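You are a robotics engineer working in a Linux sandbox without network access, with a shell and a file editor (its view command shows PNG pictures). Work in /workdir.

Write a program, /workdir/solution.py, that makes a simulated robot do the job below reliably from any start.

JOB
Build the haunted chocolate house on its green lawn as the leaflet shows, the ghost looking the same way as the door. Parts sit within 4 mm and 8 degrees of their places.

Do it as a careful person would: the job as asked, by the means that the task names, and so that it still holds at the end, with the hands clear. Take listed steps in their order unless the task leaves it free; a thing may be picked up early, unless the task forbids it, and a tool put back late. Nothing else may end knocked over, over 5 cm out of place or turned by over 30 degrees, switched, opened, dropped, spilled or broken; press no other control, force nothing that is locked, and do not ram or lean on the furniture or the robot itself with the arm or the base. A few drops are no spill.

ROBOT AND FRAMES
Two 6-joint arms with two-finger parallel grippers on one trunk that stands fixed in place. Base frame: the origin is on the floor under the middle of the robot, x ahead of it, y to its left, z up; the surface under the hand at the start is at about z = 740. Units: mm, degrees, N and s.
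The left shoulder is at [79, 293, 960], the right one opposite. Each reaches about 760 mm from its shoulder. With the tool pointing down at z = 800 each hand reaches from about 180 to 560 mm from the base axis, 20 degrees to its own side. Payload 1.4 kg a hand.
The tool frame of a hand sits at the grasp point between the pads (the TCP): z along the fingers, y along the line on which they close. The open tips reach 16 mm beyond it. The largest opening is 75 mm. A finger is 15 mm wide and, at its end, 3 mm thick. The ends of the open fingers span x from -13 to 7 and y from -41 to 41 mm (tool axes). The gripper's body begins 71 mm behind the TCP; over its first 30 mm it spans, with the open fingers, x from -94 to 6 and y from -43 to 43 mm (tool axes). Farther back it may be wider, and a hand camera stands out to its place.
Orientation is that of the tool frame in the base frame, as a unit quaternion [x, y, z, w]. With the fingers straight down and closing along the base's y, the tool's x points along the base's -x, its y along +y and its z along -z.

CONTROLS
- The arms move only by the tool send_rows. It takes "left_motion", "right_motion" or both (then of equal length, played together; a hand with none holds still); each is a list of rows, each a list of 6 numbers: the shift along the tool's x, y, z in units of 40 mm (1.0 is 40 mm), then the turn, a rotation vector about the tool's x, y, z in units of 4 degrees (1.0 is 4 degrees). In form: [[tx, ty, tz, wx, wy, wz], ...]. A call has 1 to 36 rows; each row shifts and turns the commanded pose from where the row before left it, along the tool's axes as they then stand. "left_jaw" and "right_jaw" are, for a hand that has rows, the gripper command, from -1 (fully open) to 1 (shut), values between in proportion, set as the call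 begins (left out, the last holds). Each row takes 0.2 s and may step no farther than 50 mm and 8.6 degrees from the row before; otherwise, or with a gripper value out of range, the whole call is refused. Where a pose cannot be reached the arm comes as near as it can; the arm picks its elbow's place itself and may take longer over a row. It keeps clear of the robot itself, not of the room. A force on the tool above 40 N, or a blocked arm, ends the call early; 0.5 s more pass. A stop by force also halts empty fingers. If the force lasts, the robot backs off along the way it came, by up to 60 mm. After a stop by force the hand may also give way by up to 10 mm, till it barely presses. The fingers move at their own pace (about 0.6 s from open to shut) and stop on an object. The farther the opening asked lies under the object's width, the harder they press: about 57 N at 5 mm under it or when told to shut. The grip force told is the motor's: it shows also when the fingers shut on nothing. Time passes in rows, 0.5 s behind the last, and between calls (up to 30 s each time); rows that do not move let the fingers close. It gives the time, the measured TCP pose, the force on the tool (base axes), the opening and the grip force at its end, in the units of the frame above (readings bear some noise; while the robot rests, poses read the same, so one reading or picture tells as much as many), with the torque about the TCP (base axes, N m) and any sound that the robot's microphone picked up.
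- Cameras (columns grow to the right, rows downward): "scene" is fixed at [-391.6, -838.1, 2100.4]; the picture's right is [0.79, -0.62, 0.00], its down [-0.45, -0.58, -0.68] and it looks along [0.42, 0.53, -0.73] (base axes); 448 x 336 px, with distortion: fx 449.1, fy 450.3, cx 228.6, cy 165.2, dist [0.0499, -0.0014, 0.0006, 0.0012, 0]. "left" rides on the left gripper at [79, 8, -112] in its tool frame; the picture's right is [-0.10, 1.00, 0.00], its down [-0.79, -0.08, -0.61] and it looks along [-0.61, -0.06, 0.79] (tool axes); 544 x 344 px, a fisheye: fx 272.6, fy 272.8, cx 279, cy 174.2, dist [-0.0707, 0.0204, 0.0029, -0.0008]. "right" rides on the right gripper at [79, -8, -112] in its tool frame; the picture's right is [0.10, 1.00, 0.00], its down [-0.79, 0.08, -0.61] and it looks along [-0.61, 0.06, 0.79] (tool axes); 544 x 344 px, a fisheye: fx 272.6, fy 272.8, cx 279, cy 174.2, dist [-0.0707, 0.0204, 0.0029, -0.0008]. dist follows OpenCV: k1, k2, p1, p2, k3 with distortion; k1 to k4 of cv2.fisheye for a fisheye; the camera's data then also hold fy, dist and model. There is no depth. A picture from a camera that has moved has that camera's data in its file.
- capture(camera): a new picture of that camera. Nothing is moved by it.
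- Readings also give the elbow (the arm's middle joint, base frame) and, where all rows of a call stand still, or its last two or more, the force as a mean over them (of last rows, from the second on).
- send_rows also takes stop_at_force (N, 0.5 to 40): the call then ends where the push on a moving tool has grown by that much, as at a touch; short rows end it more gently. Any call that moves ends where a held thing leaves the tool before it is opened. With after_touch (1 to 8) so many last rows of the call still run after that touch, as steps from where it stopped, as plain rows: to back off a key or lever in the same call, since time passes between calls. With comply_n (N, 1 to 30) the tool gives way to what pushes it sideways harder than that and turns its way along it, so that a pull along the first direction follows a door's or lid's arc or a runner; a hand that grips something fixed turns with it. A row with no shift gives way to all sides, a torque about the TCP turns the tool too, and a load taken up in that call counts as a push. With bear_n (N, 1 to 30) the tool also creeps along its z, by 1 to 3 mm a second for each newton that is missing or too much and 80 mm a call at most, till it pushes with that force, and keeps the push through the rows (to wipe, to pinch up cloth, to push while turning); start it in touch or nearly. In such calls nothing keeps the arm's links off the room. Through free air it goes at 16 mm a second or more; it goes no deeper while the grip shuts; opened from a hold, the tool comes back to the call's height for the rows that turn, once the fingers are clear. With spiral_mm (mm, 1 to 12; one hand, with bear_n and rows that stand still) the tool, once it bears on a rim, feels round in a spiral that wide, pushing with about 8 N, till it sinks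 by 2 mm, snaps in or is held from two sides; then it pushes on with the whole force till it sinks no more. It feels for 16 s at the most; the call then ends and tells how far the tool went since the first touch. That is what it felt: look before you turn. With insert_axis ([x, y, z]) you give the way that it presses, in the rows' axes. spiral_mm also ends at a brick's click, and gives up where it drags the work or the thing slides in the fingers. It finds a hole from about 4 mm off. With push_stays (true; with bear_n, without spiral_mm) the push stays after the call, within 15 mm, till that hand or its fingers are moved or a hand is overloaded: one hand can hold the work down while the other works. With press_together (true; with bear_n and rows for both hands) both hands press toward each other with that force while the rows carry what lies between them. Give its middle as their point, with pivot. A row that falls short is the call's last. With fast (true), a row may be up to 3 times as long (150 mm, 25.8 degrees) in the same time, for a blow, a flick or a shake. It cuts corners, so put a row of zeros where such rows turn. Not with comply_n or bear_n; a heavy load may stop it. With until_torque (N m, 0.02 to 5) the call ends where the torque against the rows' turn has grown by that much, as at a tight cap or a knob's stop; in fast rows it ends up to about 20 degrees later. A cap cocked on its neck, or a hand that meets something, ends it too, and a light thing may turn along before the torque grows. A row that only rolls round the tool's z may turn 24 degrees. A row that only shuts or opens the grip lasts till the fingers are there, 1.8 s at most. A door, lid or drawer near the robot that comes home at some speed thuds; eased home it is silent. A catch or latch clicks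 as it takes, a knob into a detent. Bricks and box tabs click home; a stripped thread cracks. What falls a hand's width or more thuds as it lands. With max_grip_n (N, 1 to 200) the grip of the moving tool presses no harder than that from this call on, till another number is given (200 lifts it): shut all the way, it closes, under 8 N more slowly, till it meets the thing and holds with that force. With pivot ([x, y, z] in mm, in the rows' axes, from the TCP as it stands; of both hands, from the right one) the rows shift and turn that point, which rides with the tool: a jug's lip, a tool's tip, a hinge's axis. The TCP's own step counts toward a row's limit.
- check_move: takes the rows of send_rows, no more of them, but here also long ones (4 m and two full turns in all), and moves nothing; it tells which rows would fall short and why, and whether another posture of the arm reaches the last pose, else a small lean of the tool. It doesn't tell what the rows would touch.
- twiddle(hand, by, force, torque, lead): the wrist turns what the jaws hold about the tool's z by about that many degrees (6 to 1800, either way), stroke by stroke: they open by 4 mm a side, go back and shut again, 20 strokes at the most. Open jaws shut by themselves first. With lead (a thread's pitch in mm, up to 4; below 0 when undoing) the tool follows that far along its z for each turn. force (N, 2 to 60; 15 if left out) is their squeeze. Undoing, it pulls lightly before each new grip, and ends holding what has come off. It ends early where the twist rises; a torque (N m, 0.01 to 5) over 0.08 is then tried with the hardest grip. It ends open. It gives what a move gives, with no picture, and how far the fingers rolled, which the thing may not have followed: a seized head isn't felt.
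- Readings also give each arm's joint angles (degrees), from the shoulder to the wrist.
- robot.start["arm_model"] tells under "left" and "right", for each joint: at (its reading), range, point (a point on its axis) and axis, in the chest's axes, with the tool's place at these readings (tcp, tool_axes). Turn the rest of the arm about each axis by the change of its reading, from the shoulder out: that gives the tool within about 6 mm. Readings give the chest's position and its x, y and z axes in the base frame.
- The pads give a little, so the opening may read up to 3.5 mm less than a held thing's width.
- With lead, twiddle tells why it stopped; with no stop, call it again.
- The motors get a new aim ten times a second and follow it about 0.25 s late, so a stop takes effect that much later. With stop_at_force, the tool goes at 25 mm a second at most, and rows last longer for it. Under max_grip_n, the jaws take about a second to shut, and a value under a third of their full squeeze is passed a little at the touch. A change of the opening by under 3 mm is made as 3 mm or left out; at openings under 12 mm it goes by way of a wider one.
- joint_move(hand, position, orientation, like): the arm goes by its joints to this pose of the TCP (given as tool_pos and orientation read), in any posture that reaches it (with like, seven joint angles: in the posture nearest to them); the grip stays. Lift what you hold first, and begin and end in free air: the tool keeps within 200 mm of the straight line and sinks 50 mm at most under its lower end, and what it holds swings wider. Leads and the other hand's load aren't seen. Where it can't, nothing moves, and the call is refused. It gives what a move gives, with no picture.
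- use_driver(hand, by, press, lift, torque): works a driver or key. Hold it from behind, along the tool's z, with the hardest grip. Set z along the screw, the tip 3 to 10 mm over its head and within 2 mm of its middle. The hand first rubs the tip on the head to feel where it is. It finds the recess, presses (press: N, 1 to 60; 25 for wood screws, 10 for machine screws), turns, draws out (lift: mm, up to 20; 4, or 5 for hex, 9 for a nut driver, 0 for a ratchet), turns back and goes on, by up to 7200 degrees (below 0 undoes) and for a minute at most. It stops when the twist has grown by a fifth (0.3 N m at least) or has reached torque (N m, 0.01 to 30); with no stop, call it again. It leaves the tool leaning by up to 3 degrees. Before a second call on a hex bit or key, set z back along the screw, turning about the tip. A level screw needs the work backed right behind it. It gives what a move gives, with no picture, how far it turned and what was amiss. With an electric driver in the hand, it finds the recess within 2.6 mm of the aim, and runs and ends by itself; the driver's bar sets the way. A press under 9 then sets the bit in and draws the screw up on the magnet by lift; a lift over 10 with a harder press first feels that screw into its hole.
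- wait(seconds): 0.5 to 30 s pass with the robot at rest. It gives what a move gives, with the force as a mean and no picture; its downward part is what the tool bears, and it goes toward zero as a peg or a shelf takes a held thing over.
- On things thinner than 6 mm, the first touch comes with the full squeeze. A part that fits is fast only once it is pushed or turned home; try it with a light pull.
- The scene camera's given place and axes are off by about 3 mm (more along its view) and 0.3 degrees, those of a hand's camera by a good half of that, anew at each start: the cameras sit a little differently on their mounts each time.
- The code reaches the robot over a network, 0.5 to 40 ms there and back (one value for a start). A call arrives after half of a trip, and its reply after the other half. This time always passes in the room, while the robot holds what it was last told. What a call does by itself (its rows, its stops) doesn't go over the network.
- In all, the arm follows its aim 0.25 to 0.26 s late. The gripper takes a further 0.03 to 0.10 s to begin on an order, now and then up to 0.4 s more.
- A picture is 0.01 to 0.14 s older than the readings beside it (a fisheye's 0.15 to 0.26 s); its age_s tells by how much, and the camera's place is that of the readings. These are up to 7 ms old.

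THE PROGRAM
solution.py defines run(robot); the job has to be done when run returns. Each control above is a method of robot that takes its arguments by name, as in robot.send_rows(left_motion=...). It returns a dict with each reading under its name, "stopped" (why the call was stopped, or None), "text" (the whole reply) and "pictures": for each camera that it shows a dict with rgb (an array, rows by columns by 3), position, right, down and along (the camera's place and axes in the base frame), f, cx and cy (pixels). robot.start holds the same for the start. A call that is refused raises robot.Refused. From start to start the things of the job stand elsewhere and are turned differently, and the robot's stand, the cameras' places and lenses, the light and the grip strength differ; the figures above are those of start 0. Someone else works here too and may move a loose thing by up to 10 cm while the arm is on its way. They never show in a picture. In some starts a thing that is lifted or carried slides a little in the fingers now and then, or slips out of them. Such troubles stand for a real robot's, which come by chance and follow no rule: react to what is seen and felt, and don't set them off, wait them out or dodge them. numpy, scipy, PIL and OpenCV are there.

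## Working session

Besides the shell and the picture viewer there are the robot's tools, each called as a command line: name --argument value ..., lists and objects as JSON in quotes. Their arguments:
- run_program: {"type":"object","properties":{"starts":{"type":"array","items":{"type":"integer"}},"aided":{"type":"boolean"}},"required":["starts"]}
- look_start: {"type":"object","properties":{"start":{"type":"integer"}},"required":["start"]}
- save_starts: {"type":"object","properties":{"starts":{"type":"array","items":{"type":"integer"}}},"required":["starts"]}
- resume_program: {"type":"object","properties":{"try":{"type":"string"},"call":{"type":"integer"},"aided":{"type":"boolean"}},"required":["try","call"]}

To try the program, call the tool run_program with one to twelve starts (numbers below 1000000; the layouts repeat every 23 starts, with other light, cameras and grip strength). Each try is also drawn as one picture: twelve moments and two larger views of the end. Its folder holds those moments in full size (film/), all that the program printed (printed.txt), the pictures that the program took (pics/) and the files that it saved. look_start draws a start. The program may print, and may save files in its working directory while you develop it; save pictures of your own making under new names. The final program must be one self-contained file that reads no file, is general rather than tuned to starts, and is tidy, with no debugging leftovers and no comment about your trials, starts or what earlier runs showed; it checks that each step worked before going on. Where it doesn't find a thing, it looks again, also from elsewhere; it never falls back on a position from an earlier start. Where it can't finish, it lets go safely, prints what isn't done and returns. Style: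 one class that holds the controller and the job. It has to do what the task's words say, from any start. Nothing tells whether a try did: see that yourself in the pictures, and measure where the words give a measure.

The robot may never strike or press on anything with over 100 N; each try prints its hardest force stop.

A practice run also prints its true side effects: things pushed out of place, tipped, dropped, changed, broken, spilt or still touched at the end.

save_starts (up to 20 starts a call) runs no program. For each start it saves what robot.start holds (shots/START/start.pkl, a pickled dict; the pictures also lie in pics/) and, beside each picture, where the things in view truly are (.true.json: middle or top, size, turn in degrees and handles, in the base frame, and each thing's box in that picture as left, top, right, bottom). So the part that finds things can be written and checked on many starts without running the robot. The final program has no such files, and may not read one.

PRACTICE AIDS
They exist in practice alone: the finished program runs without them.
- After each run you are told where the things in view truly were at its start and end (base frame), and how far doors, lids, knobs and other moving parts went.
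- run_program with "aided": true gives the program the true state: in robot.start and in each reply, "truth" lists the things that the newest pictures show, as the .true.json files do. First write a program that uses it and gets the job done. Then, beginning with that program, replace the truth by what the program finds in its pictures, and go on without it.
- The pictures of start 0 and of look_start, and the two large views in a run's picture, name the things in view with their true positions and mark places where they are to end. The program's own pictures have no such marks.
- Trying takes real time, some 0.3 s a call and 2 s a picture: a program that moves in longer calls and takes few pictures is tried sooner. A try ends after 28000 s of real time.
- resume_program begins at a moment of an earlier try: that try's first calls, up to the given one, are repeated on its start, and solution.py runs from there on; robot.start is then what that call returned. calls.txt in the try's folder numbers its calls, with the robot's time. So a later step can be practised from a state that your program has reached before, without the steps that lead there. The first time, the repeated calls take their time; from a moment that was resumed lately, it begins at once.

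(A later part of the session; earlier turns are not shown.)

```bash
cd /workdir && python3 - <<'E'
def sub(a,b):
    global p
    assert p.count(a)==1,(a,p.count(a))
    p=p.replace(a,b)
def cut(a,b,new):
    global p
    i=p.index(a);j=p.index(b,i)
    p=p[:i]+new+p[j:]
p=open('src/p1.py').read()
sub("dark(gripper_bodies(OPEN)[-2:]),","dark([tip - [0.7, 0, 1.5] for tip in gripper_bodies(OPEN)[-2:]]),")
open('src/p1.py','w').write(p)

p=open('src/p2.py').read()
sub("OUTLINE_ERROR =","JOLT = np.array([4, 4, 4, 1, 1, 1])\nOUTLINE_ERROR =")
sub("ROW = np.array","# The shifts (x, y, heading) that a tray may be dragged by, and the cost of a step to a neighbouring one.\nMOVES = np.stack(np.mgrid[-280:81:20, -240:241:20, -180:181:10], -1)\nMOVE_COST = length(np.stack(np.mgrid[-1:2, -1:2, -1:2], -1) * [0.12, 0.12, 0.15])\nROW = np.array")
open('src/p2.py','w').write(p)

p=open('src/p3.py').read()
cut("    def look(self, arm):","    # ------------------------------------------------------------ planning",'''    def look(self, arm):
        """Takes a picture and follows every thing that it should show."""
        view = self.make_view(arm, self.robot.capture(camera=arm.hand)['pictures'][arm.hand])
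        for thing in self.things:
            if thing is not self.leaflet and self.known(thing) and (thing.parent is None or thing is arm.held):
                self.track(view, thing)
        for thing in self.family(self.lawn)[1:]:
            if thing.shown > 25 and not self.lawn.missed:
                thing.missed = False
                if thing.support < 0.6:
                    self.track(view, thing)
        return view

    def track(self, view, thing):
        """Fits a thing where it was, or where it has slid if that meets clearly more of its outline."""
        before, family = self.remember(), self.family(thing)
        support = self.try_fit(view, thing, 0.45)
        seen = [(member.support, member.shown) for member in family]
        shown = sum(member.shown for member in family)
        if shown and support < 0.85:
            steady, enough = self.remember(), max(0.6, support + 0.15)
            self.restore(before)
            self.loosen(thing, self.slack(thing))
            self.loosen(view.arm.tool, spread(*JOLT) * (thing is self.lawn))
            slid = self.try_fit(view, thing, enough)
            if slid >= enough:
                support = slid
            else:
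                self.restore(steady)
                for member, values in zip(family, seen):
                    member.support, member.shown = values
        if support >= 0.45 or shown > 25:
            thing.missed = support < 0.45
        if thing.kind == 'ghost' and support >= 0.45:
            self.read_face(view, thing)

    def slack(self, thing):
        """How a thing may have slid or leaned: on the table, between the fingers or in its place."""
        if thing.parent is None:
            axes = np.kron(np.eye(2), thing.pose[:3, :3].T)
            return axes @ spread(6, 6, 0, 0, 0, 0 if thing.kind in ROUND else 4) @ axes.T
        if thing.parent in [arm.tool for arm in self.arms.values()]:
            axes = adjoint(np.linalg.inv(thing.pose))
            return axes @ spread(1.5, 0.3, 1.5, 0.3, 4, 0.3) @ axes.T + spread(0, 0, 4, 0, 0, 0)
        return spread(2, 5, 2, 2, 2, 2) if thing.kind == 'roof' else spread(0.3, 0.3, 1.5, 3, 1.5, 0.3)

''')
sub("return apply(pose, SKINS[thing.kind]) if thing else np.zeros((0, 3))","return apply(pose, SKINS[thing.kind]) if thing else NO_LOAD")
cut("    def clearance(","    def way_out(",'''    def clearance(self, arm, joints, gap, obstacles, load=NO_LOAD):
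        """The room left about the arm and its load in each of these postures."""
        frames = arm.base.pose @ np.array(arm_frames(arm.hand, joints + arm.offsets))
        elbow, bend, wrist = frames[2:5, :, :3, 3]
        links = np.stack([(elbow + bend) / 2, (elbow + 3 * bend) / 4, bend, wrist, wrist + 40 * frames[4, :, :3, 0]], 1)
        room = np.minimum(distances(obstacles, links), links[..., 2] - TABLE).min(1) - 42
        return np.minimum(room, hand_room(self.tool_at(arm, joints), gap, obstacles, load))

''')
sub("load=np.zeros((0, 3)), upright","load=NO_LOAD, upright")
sub("np.array([6] if thing.kind in TRAYS else [24, 16, 10, 6])","np.array([5] if thing.kind in TRAYS else [24, 16, 10, 6])")
sub('''    def plan(self, thing, pose, goals, margin=3.0):
        """The best hand and grasp to take a thing from a pose to one of the goals; None if there is none."""
''','''    def plan(self, thing, path, goals, margin=3.0):
        """The best hand and grasp to take a thing along a path and on to one of the goals; None if there is none."""
''')
sub('''            tools = np.array([pose, *goals])[:, None] @ poses
            rooms = np.minimum(*(joint_room(self.joints_for(arm, shift(z=z) @ tools)) for z in (0, 2 * RISE)))
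            for goal, k in zip(*np.nonzero(np.minimum(rooms[0], rooms[1:]) > margin)):
                cost = grasps[k].cost + 8 / rooms[0, k] + 8 / rooms[1 + goal, k] + 0.3 * (arm is not self.busy)
''','''            tools = np.array([*path, *goals])[:, None] @ poses
            rooms = np.minimum(*(joint_room(self.joints_for(arm, shift(z=z) @ tools)) for z in (0, 2 * RISE)))
            first, last = rooms[:len(path)].min(0), rooms[len(path):]
            for goal, k in zip(*np.nonzero(np.minimum(first, last) > margin)):
                cost = grasps[k].cost + 8 / first[k] + 8 / last[goal, k] + 0.3 * (arm is not self.busy)
''')
sub("            for end in (goals[goal], pose):","            for end in (goals[goal], path[0]):")
sub('''                tried.add((hand, k))
                plans.append(Record(arm=arm, thing=thing, grasp=grasps[k], start=ends[1],
                                    cost=grasps[k].cost + 0.3 * (arm is not self.busy) + ends[0].cost + ends[1].cost))
        return min(plans, key=lambda plan: plan.cost, default=None)
''','''                tried.add((hand, k))
                postures = self.joints_for(arm, path @ poses[k])
                if self.clearance(arm, postures, grasps[k].width, self.obstacles(thing))[1:].min(initial=FAR) > 6:
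                    cost = grasps[k].cost + 0.3 * (arm is not self.busy) + ends[0].cost + ends[1].cost
                    plans.append(Record(arm=arm, thing=thing, grasp=grasps[k], start=ends[1], end=ends[0], cost=cost))
        return min(plans, key=lambda plan: plan.cost, default=None)

    def strain(self, thing, poses, costs=0.0):
        """A rough cost of holding a thing at these poses, by pose, arm and grasp; grasps that come to the same are one."""
        grasps = np.array([grasp.pose for grasp in self.grasps(thing)])
        strain = np.full((len(poses), 2, len(grasps)), np.inf) if np.ndim(costs) else None
        useful = np.isfinite(costs + np.zeros(len(grasps)))
        strain = np.full((len(poses), 2, len(grasps)), HOPELESS)
        for k, arm in enumerate(self.arms.values()):
            rooms = joint_room(self.joints_for(arm, np.array(poses)[:, None] @ grasps[useful]))
            strain[:, k, useful] = 10 / (rooms - 4).clip(10 / HOPELESS)
        headings = 1 if thing.kind in ('door gable', 'ghost') else len(GRASPS[thing.kind][0][1])
        return (strain + costs).reshape(len(poses), -1, headings, len(LEANS)).min(2).reshape(len(poses), -1)

    def grasp_costs(self, thing, pose):
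        """What each grasp costs, with the room that it leaves to the hand among the parts on the lawn."""
        built = self.bulk(self.lawn, self.lawn.pose) + [(self.lawn.shape, self.lawn.pose)]
        rooms = [hand_room(pose @ grasp.pose, grasp.width + 8, built) if grasp.cost < 5 else 0 for grasp in self.grasps(thing)]
        return np.array([grasp.cost + 8 / (min(room, 12) - 2) if room > 3 else np.inf
                         for grasp, room in zip(self.grasps(thing), rooms)])

    def effort(self, lawns, blocks):
        """How hard the steps left would be for each pose of the lawn, and each of the block while the gables are taken."""
        memory, total = self.remember(), np.zeros((len(lawns), len(blocks)))
        for thing, base, spot in self.steps:
            if not self.seated(thing, base, spot):
                seat = self.seats(thing, spot)[0]
                goal = self.place(base) @ seat
                placing = self.strain(thing, lawns @ between(self.lawn.pose, goal), self.grasp_costs(thing, goal))
                racked = thing.parent is self.block
                taking = self.strain(thing, blocks @ thing.pose if racked and 'gable' in thing.kind else [self.place(thing)])
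                total += (placing[:, None] + taking.clip(max=HOPELESS if racked else HANDING_ON)).min(-1).clip(max=HOPELESS)
                thing.parent, thing.pose = base, seat
        self.restore(memory)
        return total

    def drag_path(self, tray, cost_at):
        """The poses along which to drag a tray to where the given cost and the way cost least; one pose if it stays."""
        poses = turn(Z, MOVES[..., 2]) @ shift(*-tray.pose[:3, 3]) @ tray.pose
        poses[..., :3, 3] = tray.pose[:3, 3] + MOVES * [1, 1, 0]
        here = tuple(np.argwhere(~MOVES.any(-1))[0])
        cells = poses.reshape(-1, 4, 4)
        room = table_room(self.obstacles(tray), apply(cells, rim(tray.shape))).min(-1).reshape(poses.shape[:3])
        free = room > min(9, room[here] - 1)
        free[free] = self.strain(tray, poses[free], [np.inf if grasp.cost > 1.2 else 0 for grasp in self.grasps(tray)]).min(1) < 8
        free[here] = True
        regions, _ = ndimage.label(free, np.ones((3, 3, 3)))
        ends = (regions == regions[here]) & ~(MOVES % (40, 40, 20) if tray is self.lawn else 0 * MOVES).any(-1)
        costs, crowding = np.full(room.shape, np.inf), 1 / room.clip(3, 30) - 1 / 30
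        costs[ends] = cost_at(poses[ends]) + 20 * crowding[ends]
        costs[here] -= DRAG_COST
        ahead = costs
        for _ in range(40):
            onward = ndimage.grey_erosion(ahead, structure=-MOVE_COST, mode='constant', cval=np.inf) + 3 * crowding
            ahead = np.where(free, np.minimum(costs, onward), np.inf)
        path, ahead = [here], np.pad(ahead, 1, constant_values=np.inf)
        while costs[path[-1]] > ahead[tuple(np.add(path[-1], 1))]:
            onward = ahead[tuple(slice(k, k + 3) for k in path[-1])] + np.where(MOVE_COST > 0, MOVE_COST, np.inf)
            path.append(tuple(np.add(path[-1], np.unravel_index(onward.argmin(), onward.shape)) - 1))
        return poses[tuple(np.transpose(path))]
''')
sub("        strain = np.full((len(poses), 2, len(grasps)), np.inf) if np.ndim(costs) else None\n","")
sub("arm.command = arm.command @ as_pose(0.3 * lag)","arm.command = arm.command @ as_pose(0.3 * lag.clip(-JOLT, JOLT))")
sub('''        """Postures a row apart along a path, gentle at both ends. At speed 1 a row is 40 mm or 8 degrees."""''','''        """Postures a row apart along a path, gentle at both ends. At speed 1 a row is 40 mm or 8 degrees."""''')
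sub("        run = np.r_[0, np.cumsum(np.maximum(length(steps[:, :3]) / 40, length(steps[:, 3:]) / 8) + 1e-6)]",
    "        sizes = length(steps[:, :3]) / 40, length(steps[:, 3:]) / 8, np.abs(np.diff(path, axis=0)).max(1) / 9\n        run = np.r_[0, np.cumsum(np.max(sizes, 0) + 1e-6)]")
sub("        self.play(arm, postures + postures[-1:], gap)\n","        self.play(arm, postures + postures[-1:] * 2, gap)\n")
sub("    def leave(self, arm):",'''    def lead(self, arm, aim, tolerance, spot=np.eye(4)):
        """Leads a spot on the held thing, or else the tool, by sight to where aim() wants it."""
        frame = arm.held or arm.tool
        for _ in range(5):
            goal = aim()
            miss = between(goal, self.place(frame) @ spot)[:3, 3]
            if (np.abs(miss) < tolerance).all():
                return
            if length(miss) < 6:
                arm.command = self.read_tool(arm.hand)
            self.slide(arm, goal @ between(self.place(frame) @ spot, self.place(arm.tool)), 0.4)
            self.look_holding(arm) if arm.held else self.look(arm)

    def relax(self, arm):
        """Takes the command back to where the tool is, so that it presses on nothing."""
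        self.play(arm, self.paced(arm, np.array([self.posture(arm), arm.joints]), 0.4), pressing=True)

    def leave(self, arm):''')
open('src/p3.py','w').write(p)

p=open('src/p2.py').read()
sub("RISE, DIP, FREE_AIR","HOPELESS, HANDING_ON, DRAG_COST = 40.0, 3.0, 2.5\nRISE, DIP, FREE_AIR")
open('src/p2.py','w').write(p)

p=open('src/p4.py').read()
sub('''        wanted = [self.lawn, self.block, *(thing for thing in self.things if thing.kind in LOOSE), self.leaflet]
''','''        for view in views:
            self.calibrate(view)
        wanted = [self.lawn, self.block, *(thing for thing in self.things if thing.kind in LOOSE)]
''')
sub('''            if all(thing.pose is not None for thing in wanted[:-1]):
                return
''','''            if all(thing.pose is not None for thing in wanted):
                break
        memory = self.remember()
        self.seek(self.leaflet, views)
        pose = self.leaflet.pose
        self.restore(memory)
        self.leaflet.pose = pose
''')
cut("    def take(self, plan):","    def check_hold(",'''    def take(self, plan):
        """Goes to a thing step by step, making sure that it is still there, and grips it."""
        arm, thing, grasp, way = plan.arm, plan.thing, plan.grasp, plan.start.empty
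        root, planned = self.root(thing), self.place(thing) @ grasp.pose

        def aim(share):
            tool = self.place(thing) @ grasp.pose
            change = as_step(between(planned, tool))
            if root.missed or length(change[:3]) > 16 or length(change[3:]) > 8:
                raise RuntimeError(f'the {root.kind} is not where it was')
            return shift(*(share * way)) @ tool

        self.travel(arm, self.joints_for(arm, aim(1)), plan.start.gap)
        self.look(arm)
        above = apply(self.place(thing), thing.shape.corners)[:, 2].max() + 23 - planned[2, 3]
        room = (plan.start.gap - grasp.width) / 2
        self.lead(arm, lambda: aim(min(above / way[2], 0.8)), (4, room / 4, 4))
        lag = self.slide(arm, aim(0), 0.3, pressing=True)
        if length(lag[:3]) > 5:
            self.loosen(root, self.slack(root))
            raise RuntimeError(f'the fingers met the {thing.kind}')
        self.look(arm)
        if length(between(aim(0), self.place(arm.tool))[:3, 3]) > 6:
            raise RuntimeError(f'the fingers are not at the {thing.kind}')
        self.play(arm, [self.posture(arm)], 0.0, pressing=True, max_grip_n=DRAG_GRIP if thing.kind in TRAYS else GRIP)
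        self.nudged(thing.parent)
        if not -4.5 < arm.gap - grasp.width < 3:
            self.play(arm, [self.posture(arm)], plan.start.gap, pressing=True)
            self.loosen(root, self.slack(root))
            raise RuntimeError(f'the fingers missed the {thing.kind}')
        self.hand_over(thing, arm.tool)
        arm.held, arm.grasp, arm.way = thing, grasp, plan.end.loaded
        loose = np.array([1, 0, 1, 0, 1, thing.kind in ROUND])
        thing.pose = as_pose(as_step(thing.pose @ grasp.pose) * loose) @ np.linalg.inv(grasp.pose)
        axes = adjoint(np.linalg.inv(thing.pose))
        self.renew(thing, axes * loose @ np.linalg.inv(axes), axes @ spread(0.6, 0.4, 0.6, 0.6, 0.7, 0.6) @ axes.T)

''')
cut("    def carry(","    def set_down(",'''    def carry(self, arm, base, seats):
        """Brings the held thing over the best of its seats on a base (None: the table). Returns that seat."""
        thing = arm.held
        self.leave(arm)
        self.check_hold(arm)
        grasp = Record(pose=np.linalg.inv(thing.pose), width=arm.grasp.width)
        berths = [(self.berth(arm, thing, self.place(base) @ seat, grasp), seat) for seat in seats]
        berth, seat = min((pair for pair in berths if pair[0]), key=lambda pair: pair[0].cost, default=(None, None))
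        if not berth:
            return None
        self.travel(arm, self.joints_for(arm, shift(*berth.loaded) @ shift(z=RISE) @ self.place(base) @ seat @ grasp.pose))
        self.look_holding(arm)
        return seat

    def site(self, base, seat):
        """The pose of a seat in the room, as long as its base shows where it should."""
        if base and self.root(base).missed:
            raise RuntimeError('the lawn is not where it was')
        return self.place(base) @ seat

    def insert(self, arm, base, seat):
        """Dips one end of the tab or peg into its hole, leads it to the hole's side, rights it and lets it down."""
        thing = arm.held
        half, depth = FOOT[thing.kind]
        lean = np.degrees(np.arcsin(min(DIP / (2 * half), 0.2)))

        def ends(end, steps):
            """Poses of the foot's low end for steps: along and across the hole, height over its rim, lean."""
            return np.array([self.site(base, seat) @ end @ shift(along, across, depth + height) @ turn(Y, tilt)
                             for along, across, height, tilt in steps])

        def postures(end, steps):
            return self.joints_for(arm, ends(end, steps) @ np.linalg.inv(thing.pose @ end))

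        def ease(end):
            joints = postures(end, [(-2, 0, 3, lean), (2, 0, -4, lean)])
            if not joint_room(joints).min() > 0:
                return -FAR
            return min(self.clearance(arm, joints, arm.gap, self.obstacles()).min(), 10) + min(joint_room(joints).min(), 10)

        def press(steps):
            """Returns where the low end is then seen, from its place at the rim."""
            self.play(arm, postures(end, steps + steps[-1:]), pressing=True)
            self.loosen(arm.tool, spread(*JOLT / 2))
            self.nudged(base)
            self.look_holding(arm)
            return between(self.site(base, seat) @ end, self.place(thing) @ end)[:3, 3] - [0, 0, depth]

        closing = np.degrees(np.arctan2(-thing.pose[1, 0], thing.pose[1, 1])) if thing.kind in ROUND else 0
        end, aside = max((turn(Z, closing + extra) @ shift(half) for extra in (0, 180)), key=ease), 0.0
        for _ in range(5):
            self.lead(arm, lambda: ends(end, [(-2.5, aside, 4, lean)])[0], (1.5, 0.8, 1.8), end)
            _, across, height = press([(-2.5, aside + wag, height, lean) for wag, height in DIP_STEPS])
            if height < -2:
                press([(along, aside, -4, lean) for along in (-1, 0.5, 2, 3)]
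                      + [(3, aside, -4, tilt) for tilt in np.linspace(lean, 0, 5)[1:]]
                      + [(2, aside, -6, 0), (1, aside, -8, 0), (0, aside, -depth, 0), (0, aside, -depth - 2, 0)])
                if between(self.site(base, seat), self.place(thing))[2, 3] < 3:
                    return
            else:
                aside = np.clip(aside - 0.5 * across, -1.5, 1.5)
            self.relax(arm)
            self.slide(arm, shift(z=8) @ self.place(arm.tool), 0.2)
            self.look_holding(arm)
        raise RuntimeError(f'the {thing.kind} did not go in')

''')
cut("    def set_down(","    def let_go(",'''    def set_down(self, arm, base, seat):
        """Lowers the held thing onto the table or, the roof, onto the gables."""
        for height, tolerance in ((RISE, 4), (4, 0.8 if base else 4)):
            self.lead(arm, lambda: shift(z=height) @ self.site(base, seat), (max(tolerance, 1.5), tolerance, 2.5))
        self.slide(arm, shift(z=-1.5) @ self.site(base, seat) @ np.linalg.inv(arm.held.pose), 0.1, pressing=True)

''')
sub("        self.play(arm, [self.posture(arm)], gap, pressing=True)\n        self.hand_over(thing, base)","        self.relax(arm)\n        self.play(arm, [self.posture(arm)], gap, pressing=True)\n        self.hand_over(thing, base)")
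cut("    def is_bare(","def run(robot)",'''    def stands(self, thing):
        """Poses on the table with free room for a thing and the fingers."""
        headings = range(0, {'ghost': 360, 'door gable': 360}.get(thing.kind, 1 if thing.kind in ROUND else 180), 30)
        poses = np.array([shift(x, y, TABLE) @ turn(Z, heading)
                          for x in range(240, 601, 40) for y in range(-400, 481, 40) for heading in headings])
        points = np.vstack([rim(thing.shape) * share for share in (1, 0.7, 0.35)])
        return poses[table_room(self.obstacles(thing), apply(poses, points)).min(1) > 30]

    def hand_on(self, thing, goals):
        """Sets a thing down on the table where a hand can take it on to one of its goals."""
        stands, costs = self.stands(thing), [grasp.cost for grasp in self.grasps(thing)]
        resting = self.strain(thing, stands)
        ranks = sum((resting + self.strain(thing, [pose], extra)).min(1)
                    for pose, extra in ((self.place(thing), costs), (goals[0], self.grasp_costs(thing, goals[0]))))
        for stand in stands[np.argsort(ranks)[:12]]:
            plan = self.plan(thing, [stand], goals, 6) and self.plan(thing, [self.place(thing)], self.alike(thing, stand))
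            if plan:
                self.take(plan)
                return self.put(plan.arm, None, self.alike(thing, stand))
        raise RuntimeError(f'no hand can bring the {thing.kind} to its place')

    def put(self, arm, base, seats):
        """Puts the held thing on one of these seats; on the table if the hand can't bring it there."""
        seat = self.carry(arm, base, seats)
        if seat is None:
            base, stands = None, self.stands(arm.held)
            rooms = joint_room(self.joints_for(arm, stands @ np.linalg.inv(arm.held.pose)))
            seat = self.carry(arm, None, stands[np.argsort(-rooms)[:20]])
        if seat is None:
            raise RuntimeError(f'there is no place for the {arm.held.kind}')
        (self.insert if base and arm.held.kind in FOOT else self.set_down)(arm, base, seat)
        self.let_go(arm, base, seat)

    def drag(self, tray, path):
        """Slides a tray along as much of a path as one hand can, by the web between two holes. Returns whether it did."""
        for count in sorted({int(np.ceil(share * len(path))) for share in (1, 0.8, 0.6, 0.45, 0.3)} - {1}, reverse=True):
            plan = self.plan(tray, path[:count - 1], path[count - 1:count], 5)
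            if plan:
                arm = plan.arm
                self.take(plan)
                tools = path[:count] @ np.linalg.inv(tray.pose)
                tools[:, 2, 3] = self.place(arm.tool)[2, 3]
                postures = np.vstack([self.posture(arm), self.joints_for(arm, tools[1:])])
                try:
                    self.play(arm, self.paced(arm, postures, 0.3), pressing=True)
                finally:
                    self.let_go(arm)
                return True
        return False

    def shift_lawn(self):
        """Drags the lawn if the steps left are much easier elsewhere. Returns whether it did."""
        towards = unit((self.place(self.arms['left' if self.block.pose[1, 3] > 0 else 'right'].base) @ [60, 0, 0, 1])[:3])
        blocks = np.array([shift(-pull) @ self.block.pose for pull in (0, 50, 100)])

        def cost_at(lawns):
            apart = [distances([(self.block.shape, block)], apply(lawns, rim(self.lawn.shape) + [0, 0, 9])).min(1) for block in blocks]
            return (self.effort(lawns, blocks) + [0, DRAG_COST, DRAG_COST + 0.5] + HOPELESS * (np.transpose(apart) < [0, 12, 12])).min(1)

        return self.drag(self.lawn, self.drag_path(self.lawn, cost_at))

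    def draw_block_near(self):
        """Drags the block to where the gables are within reach. Returns whether it did."""
        if self.block_home is None:
            self.block_home = self.block.pose
        return self.drag(self.block, self.drag_path(self.block, lambda blocks: self.effort([self.lawn.pose], blocks)[0]))

    def put_block_back(self):
        """Drags the block back if it stands far from where it stood. Returns whether it did."""
        def away(poses):
            return length(apply(poses, rim(self.block.shape)) - apply(self.block_home, rim(self.block.shape))).mean(-1)

        return (self.block_home is not None and away(self.block.pose) > 30
                and self.drag(self.block, self.drag_path(self.block, lambda blocks: away(blocks) / 4)))

    def advance(self, thing, base, spot):
        """Does the next move that brings a thing nearer to its place."""
        arm = next((arm for arm in self.arms.values() if arm.held is thing), None)
        for root in (self.lawn, self.block if arm is None and thing.parent is self.block else self.lawn, thing):
            if root.parent is None and (root.pose is None or root.missed):
                self.find(root)
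        if arm is None:
            if len(self.family(self.lawn)) == 1 and self.shift_lawn():
                return
            if 'gable' not in thing.kind and self.put_block_back():
                return
            if thing.kind == 'ghost':
                self.find_face(thing)
            goals = self.place(base) @ self.seats(thing, spot)
            plan = self.plan(thing, [self.place(thing)], goals)
            if not plan:
                if thing.parent is not self.block:
                    return self.hand_on(thing, goals)
                if self.draw_block_near() or self.shift_lawn():
                    return
                raise RuntimeError(f'no hand can bring the {thing.kind} to its place')
            self.take(plan)
            arm = plan.arm
        self.put(arm, base, self.seats(thing, spot))

    def steps_left(self):
        return [step for step in self.steps if not self.seated(*step)]

    def build(self):
        self.survey()
        while self.steps_left():
            thing, base, spot = self.steps_left()[0]
            thing.attempts += 1
            if thing.attempts > ATTEMPTS:
                print('Not done:', ', '.join(part.kind for part, _, _ in self.steps_left()))
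                break
            try:
                self.advance(thing, base, spot)
            except RuntimeError as trouble:
                print(trouble)
        for arm in self.arms.values():
            self.park(arm)


''')
sub("        towards = unit((self.place(self.arms['left' if self.block.pose[1, 3] > 0 else 'right'].base) @ [60, 0, 0, 1])[:3])\n","")
sub("arm.held, arm.grasp, arm.way = thing, grasp, plan.end.loaded","arm.held, arm.grasp = thing, grasp")
open('src/p4.py','w').write(p)
p=open('src/p3.py').read()
sub("start=ends[1], end=ends[0], cost=cost","start=ends[1], cost=cost")
open('src/p3.py','w').write(p)
p=open('src/p2.py').read()
sub("missed=False, face","missed=False, attempts=0, face")
sub("WAY_STEPS =","DIP_STEPS = np.c_[np.sin(np.arange(1, 13) * np.pi / 3) * np.linspace(1.2, 2.4, 12), np.linspace(2.5, -4, 12)]\nATTEMPTS = 12\nWAY_STEPS =")
open('src/p2.py','w').write(p)

p=open('pt.py').read()
sub("    def make_view(s,*a): return 1\n","    def make_view(s,*a): return 1\n    def calibrate(s,*a): pass\n")
cut("    def drag_block","if __name__",'''    def drag(s,tray,path):
        if len(path)>1:
            d=(path[-1]-path[0])[:2,3];s.o.append('DRAG %s%s'%(tray.kind,np.r_[d,as_step(between(path[0],path[-1]))[5]].round()))
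        done=super().drag(tray,path)
        if len(path)>1 and not done: s.o.append('FAILED')
        return done
''')
open('pt.py','w').write(p)
E
export OMP_NUM_THREADS=1 OPENBLAS_NUM_THREADS=1; time python3 -m cProfile -s cumtime pt.py 19 2>&1 | head -50 | cut -c1-400
```

```text
         3784775 function calls (3760261 primitive calls) in 12.389 seconds

   Ordered by: cumulative time

   ncalls  tottime  percall  cumtime  percall filename:lineno(function)
    396/1    0.003    0.000   12.395   12.395 {built-in method builtins.exec}
        1    0.001    0.001   12.395   12.395 pt.py:1(<module>)
        1    0.000    0.000   11.824   11.824 sol_pt.py:1631(build)
        5    0.000    0.000   11.662    2.332 sol_pt.py:1603(advance)
     3376    0.090    0.000   10.212    0.003 sol_pt.py:425(hand_room)
     4288    3.246    0.001   10.180    0.002 sol_pt.py:411(distances)
      908    0.034    0.000    8.858    0.010 sol_pt.py:1012(clearance)
      123    0.060    0.000    8.095    0.066 sol_pt.py:1020(way_out)
       61    0.005    0.000    8.013    0.131 sol_pt.py:1060(berth)
        5    0.002    0.000    7.385    1.477 sol_pt.py:1083(plan)
   171163    3.541    0.000    3.541    0.000 {method 'reduce' of 'numpy.ufunc' objects}
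        1    0.000    0.000    2.342    2.342 sol_pt.py:1579(shift_lawn)
        1    0.005    0.005    2.342    2.342 sol_pt.py:1149(drag_path)
        1    0.000    0.000    2.149    2.149 sol_pt.py:1583(cost_at)
        1    0.000    0.000    2.148    2.148 sol_pt.py:1134(effort)
    24094    0.013    0.000    2.014    0.000 {method 'all' of 'numpy.ndarray' objects}
    28232    0.009    0.000    2.006    0.000 _methods.py:66(_all)
       11    0.009    0.001    2.006    0.182 sol_pt.py:1127(grasp_costs)
    64696    1.653    0.000    1.734    0.000 sol_pt.py:55(apply)
        5    0.000    0.000    1.731    0.346 sol_pt.py:1550(put)
        5    0.000    0.000    1.324    0.265 sol_pt.py:1415(carry)
    23950    1.316    0.000    1.316    0.000 {method 'reduceat' of 'numpy.ufunc' objects}
    57751    0.025    0.000    1.019    0.000 {method 'min' of 'numpy.ndarray' objects}
       57    0.003    0.000    1.008    0.018 __init__.py:1(<module>)
    57862    0.014    0.000    0.995    0.000 _methods.py:45(_amin)
       30    0.001    0.000    0.736    0.025 sol_pt.py:1262(leave)
        1    0.001    0.001    0.538    0.538 sol_pt.py:1(<module>)
    28409    0.012    0.000    0.520    0.000 {method 'max' of 'numpy.ndarray' objects}
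       61    0.002    0.000    0.512    0.008 sol_pt.py:1049(opening)
       18    0.001    0.000    0.511    0.028 sol_pt.py:1273(travel)
    28520    0.007    0.000    0.508    0.000 _methods.py:41(_amax)
      153    0.002    0.000    0.441    0.003 sol_pt.py:1044(in_free_air)
    35489    0.201    0.000    0.385    0.000 sol_pt.py:23(turn)
    489/6    0.002    0.000    0.358    0.060 <frozen importlib._bootstrap>:1349(_find_and_load)
    488/6    0.001    0.000    0.358    0.060 <frozen importlib._bootstrap>:1304(_find_and_load_unlocked)
    469/6    0.001    0.000    0.357    0.060 <frozen importlib._bootstrap>:911(_load_unlocked)
    381/6    0.001    0.000    0.357    0.059 <frozen importlib._bootstrap_external>:1017(exec_module)
  1159/13    0.001    0.000    0.356    0.027 <frozen importlib._bootstrap>:480(_call_with_frames_removed)
        4    0.000    0.000    0.339    0.085 sol_pt.py:1487(let_go)
 1282/956    0.002    0.000    0.314    0.000 <frozen importlib._bootstrap>:1398(_handle_fromlist)
    28211    0.145    0.000    0.308    0.000 _linalg.py:557(inv)
       21    0.002    0.000    0.302    0.014 sol_pt.py:1174(route)
     2108    0.075    0.000    0.286    0.000 sol_pt.py:90(arm_frames)
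   464/43    0.000    0.000    0.277    0.006 {built-in method builtins.__import__}
       51    0.042    0.001    0.258    0.005 sol_pt.py:1077(grasps)
real	0m12.539s
user	0m12.269s
sys	0m0.253s
```

```bash
cd /workdir && export OMP_NUM_THREADS=1 OPENBLAS_NUM_THREADS=1; python3 pt.py 19 2>&1 | tail -12 | cut -c1-300
```

```text
  File "/tmp/sol_pt.py", line 1552, in put
    seat = self.carry(arm, base, seats)
  File "/tmp/sol_pt.py", line 1426, in carry
    self.look_holding(arm)
    ~~~~~~~~~~~~~~~~~^^^^^
  File "/tmp/sol_pt.py", line 1412, in look_holding
    self.loosen(arm.held, self.slack(arm.held) / 400)
                          ~~~~~~~~~~^^^^^^^^^^
  File "/tmp/sol_pt.py", line 975, in slack
    if thing.parent in [arm.tool for arm in self.arms.values()]:
       ^^^^^^^^^^^^^^^^^^^^^^^^^^^^^^^^^^^^^^^^^^^^^^^^^^^^^^^^
ValueError: The truth value of an array with more than one element is ambiguous. Use a.any() or a.all()
```

```bash
cd /workdir && cat > ed.py <<'E'
class F:
    def __init__(s,name): s.f=f'/workdir/src/{name}.py' if '.' not in name else name;s.p=open(s.f).read()
    def sub(s,a,b):
        assert s.p.count(a)==1,(a,s.p.count(a));s.p=s.p.replace(a,b);open(s.f,'w').write(s.p);return s
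    def cut(s,a,b,new):
        i=s.p.index(a);j=s.p.index(b,i);s.p=s.p[:i]+new+s.p[j:];open(s.f,'w').write(s.p);return s
E
python3 - <<'E'
from ed import F
F('p3').sub("if thing.parent in [arm.tool for arm in self.arms.values()]:","if any(thing is arm.held for arm in self.arms.values()):")
F('p1').cut("    nearest = np.full(points.shape[:-1], FAR)","def hand_room",'''    columns = np.ascontiguousarray(points.reshape(-1, 3).T, np.float32)
    nearest = np.full(columns.shape[1], FAR, np.float32)
    low, high = columns.min(1), columns.max(1)
    for shape, pose in obstacles:
        middle = apply(pose, shape.middle)[0]
        if length(middle - middle.clip(low, high)) < shape.radius + FAR:
            local = pose[:3, :3].T.astype(np.float32) @ (columns - middle[:, None].astype(np.float32))
            near = np.flatnonzero((np.abs(local) < shape.half[:, None] + FAR).all(0))
            local = local[:, near]
            for planes in shape.walls:
                nearest[near] = np.minimum(nearest[near], (planes[:, :3] @ local + planes[:, 3:]).max(0))
    return nearest.reshape(points.shape[:-1])


''').sub('''    return Record(planes=planes,''','''    centred = np.c_[planes[:, :3], planes @ np.r_[middle, 1]].astype(np.float32)
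    return Record(walls=np.split(centred, firsts[1:])[:len(bodies)], half=(corners.max(0) - middle).astype(np.float32),
                  planes=planes,''')
E
sed -i 's/timeout 150/timeout 250/' ptall.sh; time ./ptall.sh 19 0 1 2 3 4 5 6 | cut -c1-420
```

```text
 1 19 sim 336 s, 158 calls, 95 pics, cpu 7 side:l-8/24 c3.2 side:l-16/16 c3.7 moon:l-16/24 c4.0 door:l-8/24 c3.6 roof:r-32/24 c4.5 towe:r-16/24 c3.4 spir:r-24/24 c4.1 tomb:l-40/24 c6.3 tomb:l-24/24 c4.6 pump:l+24/24 c5.2 ghos:r-8/24 c3.8
 1 0 sim 335 s, 158 calls, 95 pics, cpu 8 side:l-8/24 c3.1 side:l-8/16 c3.5 moon:l-16/24 c3.8 door:l-16/24 c3.6 roof:l-56/24 c6.0 towe:r-16/24 c3.6 spir:r-16/24 c3.8 tomb:l-40/24 c6.0 tomb:l+8/24 c3.9 pump:r-40/24 c5.7 ghos:r-8/24 c3.6
11 no hand can bring the roof to its place
 1 Not done: roof, tower, spire, tombstone, tombstone, pumpkin, ghost
 1 1 sim 208 s, 92 calls, 52 pics, cpu 63 DRAG lawn[-160.  -40. -100.] lawn:l-8/5 c5.1 side:l-8/24 c3.2 side:l-40/24 c5.6 DRAG block[-140.    0.    0.] bloc:l+0/5 c4.7 moon:l+8/24 c3.9 door:l+0/24 c3.7 DRAG block[80.  0.  0.] bloc:l+0/5 c4.7
 1 2 sim 385 s, 184 calls, 107 pics, cpu 10 DRAG lawn[-80. -80. -40.] lawn:l+0/5 c4.8 side:l+0/24 c3.1 side:l+0/16 c3.5 DRAG block[-60. -20.   0.] bloc:l+0/5 c4.7 moon:l-16/24 c3.7 door:l-16/24 c3.6 DRAG block[60. 20.  0.] bloc:l+0/5 c4.7 roof:r-32/24 c4.3 towe:r-32/24 c4.0 spir:l-24/24 c4.4 tomb:l-40/24 c6.7 tomb:l+0/24 c4.7 pump:l+8/24 c4.1 ghos:l+0/24 c3.4
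12 no hand can bring the roof to its place
 1 Not done: roof, tower, spire, tombstone, tombstone, pumpkin, ghost
 1 3 sim 146 s, 64 calls, 40 pics, cpu 61 side:l-8/24 c3.1 side:l-8/16 c3.6 moon:l+24/24 c5.4 door:l+0/24 c3.8
 1 4 sim 363 s, 167 calls, 99 pics, cpu 10 DRAG lawn[  0.   0. -40.] lawn:l-8/5 c4.6 side:l+0/24 c3.1 side:l+0/16 c3.5 moon:l-8/24 c3.8 door:l+0/24 c3.8 roof:r-24/24 c5.6 towe:l-24/24 c3.8 spir:l-8/24 c3.6 tomb:l+32/24 c6.1 tomb:l+8/24 c3.9 pump:l+0/24 c3.9 ghos:l+8/24 c3.9
12 no hand can bring the tombstone to its place
 1 Not done: tombstone, tombstone, pumpkin, ghost
 1 5 sim 273 s, 130 calls, 75 pics, cpu 32 DRAG lawn[-200.  -40.   20.] lawn:l-8/5 c5.0 side:l+0/24 c3.1 side:l-8/16 c3.6 DRAG block[-100.    0.   30.] bloc:l+0/5 c4.7 moon:l-16/24 c3.8 door:l+0/24 c3.7 DRAG block[ 80.   0. -30.] bloc:l+0/5 c4.7 roof:l-48/24 c9.0 towe:l-16/24 c3.3 spir:l-24/24 c4.1
12 there is no clear way
 1 Not done: roof, tower, spire, tombstone, tombstone, pumpkin, ghost
 1 6 sim 162 s, 74 calls, 44 pics, cpu 14 DRAG lawn[-160.  -80.  -40.] lawn:l+0/5 c5.0 side:l-8/24 c3.1 side:l+0/16 c3.5 moon:l-16/24 c3.7 door:l-16/24 c3.6 roof:r-72/16 c15.7 roof:r-72/16 c15.4 roof:r-72/16 c15.4 roof:r-72/16 c15.4 roof:r-72/16 c15.4 roof:r-72/16 c15.4 roof:r-72/16 c15.4 roof:r-72/16 c15.4 roof:r-72/16 c15.4 roof:r-72/16 c15.4 roof:r-72/16 c15.4 roof:r-72/16 c15.4
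real	1m52.976s
user	3m22.797s
sys	0m4.631s
```

```bash
cd /workdir && export OMP_NUM_THREADS=1 OPENBLAS_NUM_THREADS=1; python3 - <<'E'
from ed import F
F('p2').sub("    'roof': [((0, 0, 81), EDGES, 19, 0), ((0, 0, 87), FACES, 19, 0.5)],","    'roof': [((0, 0, 81), EDGES, 19, 0), ((0, 0, 87), FACES, 19, 0.5), ((0, 0, 86), (45, 225), 26.5, 1.5),\n             ((0, 0, 86), (135, 315), 26.5, 1.5)],")
E
cat > why.py <<'E'
exec(open('pt.py').read().split("if __name__")[0])
def why(b,th,pose,top=6):
    out=[]
    for arm in b.arms.values():
        for g in b.grasps(th):
            tool=pose@g.pose;q=b.joints_for(arm,tool);jr=min(joint_room(q),joint_room(b.joints_for(arm,shift(z=28)@tool)))
            if jr>2:
                gap,room=b.opening(arm,th,pose,g)
                near=min((b.clearance(arm,q[None],gap,[o])[0],k) for k,o in enumerate(b.obstacles(th)))
                name=[k for k,m in MODELS.items() if m is b.obstacles(th)[near[1]][0]] or ['space']
                be=b.berth(arm,th,pose,g)
                out.append((g.cost+(0 if be else 100),'%s head %.0f lean %.0f jr %.0f room %.1f near %s %.0f berth %s'%(arm.hand[0],np.degrees(np.arctan2(-g.pose[0,1],g.pose[1,1])),np.degrees(np.arcsin(g.pose[2,0])),jr,room,name[0],near[0],be and '%.1f'%be.cost)))
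    for c,t in sorted(out)[:top]: print('  ',t)
if __name__=='__main__':
  for st in map(int,sys.argv[2:]):
    r=Fake(st);b=B(r);b.T=truth(st);b.o=[];b.survey();th=[t for t in b.things if t.kind==sys.argv[1]][0]
    print(st,as_step(b.place(th)),'leaflet',b.leaflet.pose is not None and as_step(b.leaflet.pose));why(b,th,b.place(th),4)
E
python3 why.py roof 1 3 6 7 11 13 16 17 21
```

```text
1 [ 641. -258.  740.    0.    0.  -81.] leaflet False
   r head 90 lean -32 jr 29 room 0.0 near space -50 berth None
   r head 90 lean -40 jr 47 room 0.0 near space -35 berth None
   r head 90 lean -48 jr 60 room 0.0 near space -22 berth None
   r head 45 lean -32 jr 8 room 0.0 near space -64 berth None
3 [646. -33. 740.   0.   0. -87.] leaflet False
   r head 90 lean -48 jr 25 room 0.0 near space -25 berth None
   l head 90 lean -56 jr 7 room 0.0 near space -25 berth None
   r head 90 lean -56 jr 41 room 0.0 near space -25 berth None
   l head 90 lean -64 jr 28 room 0.0 near space -25 berth None
6 [ 612. -106.  740.    0.    0.  -10.] leaflet False
   l head -0 lean -72 jr 38 room 5.9 near space 7 berth 9.1
   r head -0 lean -72 jr 50 room 5.9 near space 7 berth 9.0
   r head -90 lean 32 jr 8 room 0.0 near space -31 berth None
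   r head -90 lean 40 jr 7 room 0.0 near space -28 berth None
7 [ 619.  -49.  740.   -0.   -0. -109.] leaflet False
   l head 90 lean -48 jr 18 room 0.0 near space -4 berth None
   r head 90 lean -48 jr 24 room 0.0 near space -4 berth None
   r head 180 lean -48 jr 16 room 0.0 near space -26 berth None
   l head 90 lean -56 jr 37 room 0.0 near space -4 berth None
11 [ 607. -231.  740.   -0.   -0. -100.] leaflet False
   r head 90 lean -48 jr 69 room 10.7 near space 12 berth 7.0
   r head 90 lean -56 jr 69 room 10.2 near space 11 berth 7.2
   r head -135 lean 40 jr 11 room 4.7 near space 7 berth 10.6
   r head 90 lean -64 jr 54 room 10.1 near space 11 berth 9.1
13 [621. -31. 740.   0.   0. 103.] leaflet False
   r head -90 lean -40 jr 23 room 0.0 near space -17 berth None
   r head -90 lean -48 jr 42 room 0.0 near space -3 berth None
   l head -90 lean -56 jr 8 room 0.0 near space -4 berth None
   r head -90 lean -56 jr 55 room 0.0 near space -4 berth None
16 [ 620. -168.  740.    0.    0.   81.] leaflet False
   r head -90 lean -32 jr 29 room 0.0 near space -29 berth None
   r head -90 lean -40 jr 46 room 0.0 near space -14 berth None
   r head -90 lean -48 jr 59 room 0.0 near tower -12 berth None
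   r head -45 lean -32 jr 28 room 0.0 near space -43 berth None
17 [ 728. -306.  740.   -0.   -0. -101.] leaflet False
   r head 90 lean -48 jr 10 room 0.0 near space -102 berth None
   r head 90 lean -56 jr 33 room 0.0 near space -100 berth None
   r head 90 lean -64 jr 46 room 0.0 near space -98 berth None
   r head 135 lean -56 jr 10 room 0.0 near space -110 berth None
21 [ 618. -101.  740.    0.    0.  -34.] leaflet False
   r head 90 lean -40 jr 28 room 0.0 near space -31 berth None
   r head 90 lean -48 jr 43 room 0.0 near space -22 berth None
   r head 45 lean -32 jr 20 room 0.0 near space -29 berth None
   r head -0 lean -48 jr 20 room 0.0 near space -13 berth None
```

```bash
cd /workdir && python3 - <<'E'
from truth import truth
for s in range(23):
    T=[t for t in truth(s) if t['name']=='leaflet'];print(s,[(t['centre'],t['yaw']) for t in T],end='; ')
E
python3 - <<'E'
import cv2,numpy as np
ims=[cv2.imread(f'/workdir/shots/{s}/pics/000_scene.png')[40:270,120:448] for s in (1,3,6,7,11,13,16,17,21,5,0,19)]
cv2.imwrite('/tmp/m.png',cv2.resize(np.vstack([np.hstack(ims[k:k+4]) for k in (0,4,8)]),None,fx=1.4,fy=1.4,interpolation=cv2.INTER_CUBIC))
E
grep -h "seek leaflet" runs/01[2-6]*/printed.txt
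```

```text
0 []; 1 []; 2 [([783.0, 161.0, 873.0], -91.0)]; 3 []; 4 []; 5 []; 6 []; 7 []; 8 []; 9 []; 10 []; 11 []; 12 []; 13 []; 14 []; 15 []; 16 []; 17 []; 18 []; 19 []; 20 [([749.0, 43.0, 873.0], -93.0)]; 21 []; 22 []; [18 28.9] seek leaflet 0.86 [737.   23.  740.   -0.    0.  -93.4] 0.6s
[18 29.6] seek leaflet 0.82 [736.4  25.4 740.1   0.   -0.  -93.3] 1.0s
[18 28.9] seek leaflet 0.84 [740.   22.7 740.   -0.   -0.  -93.5] 1.7s
[18 29.0] seek leaflet 0.85 [739.6  19.7 740.   -0.   -0.  -93.7] 1.1s
```

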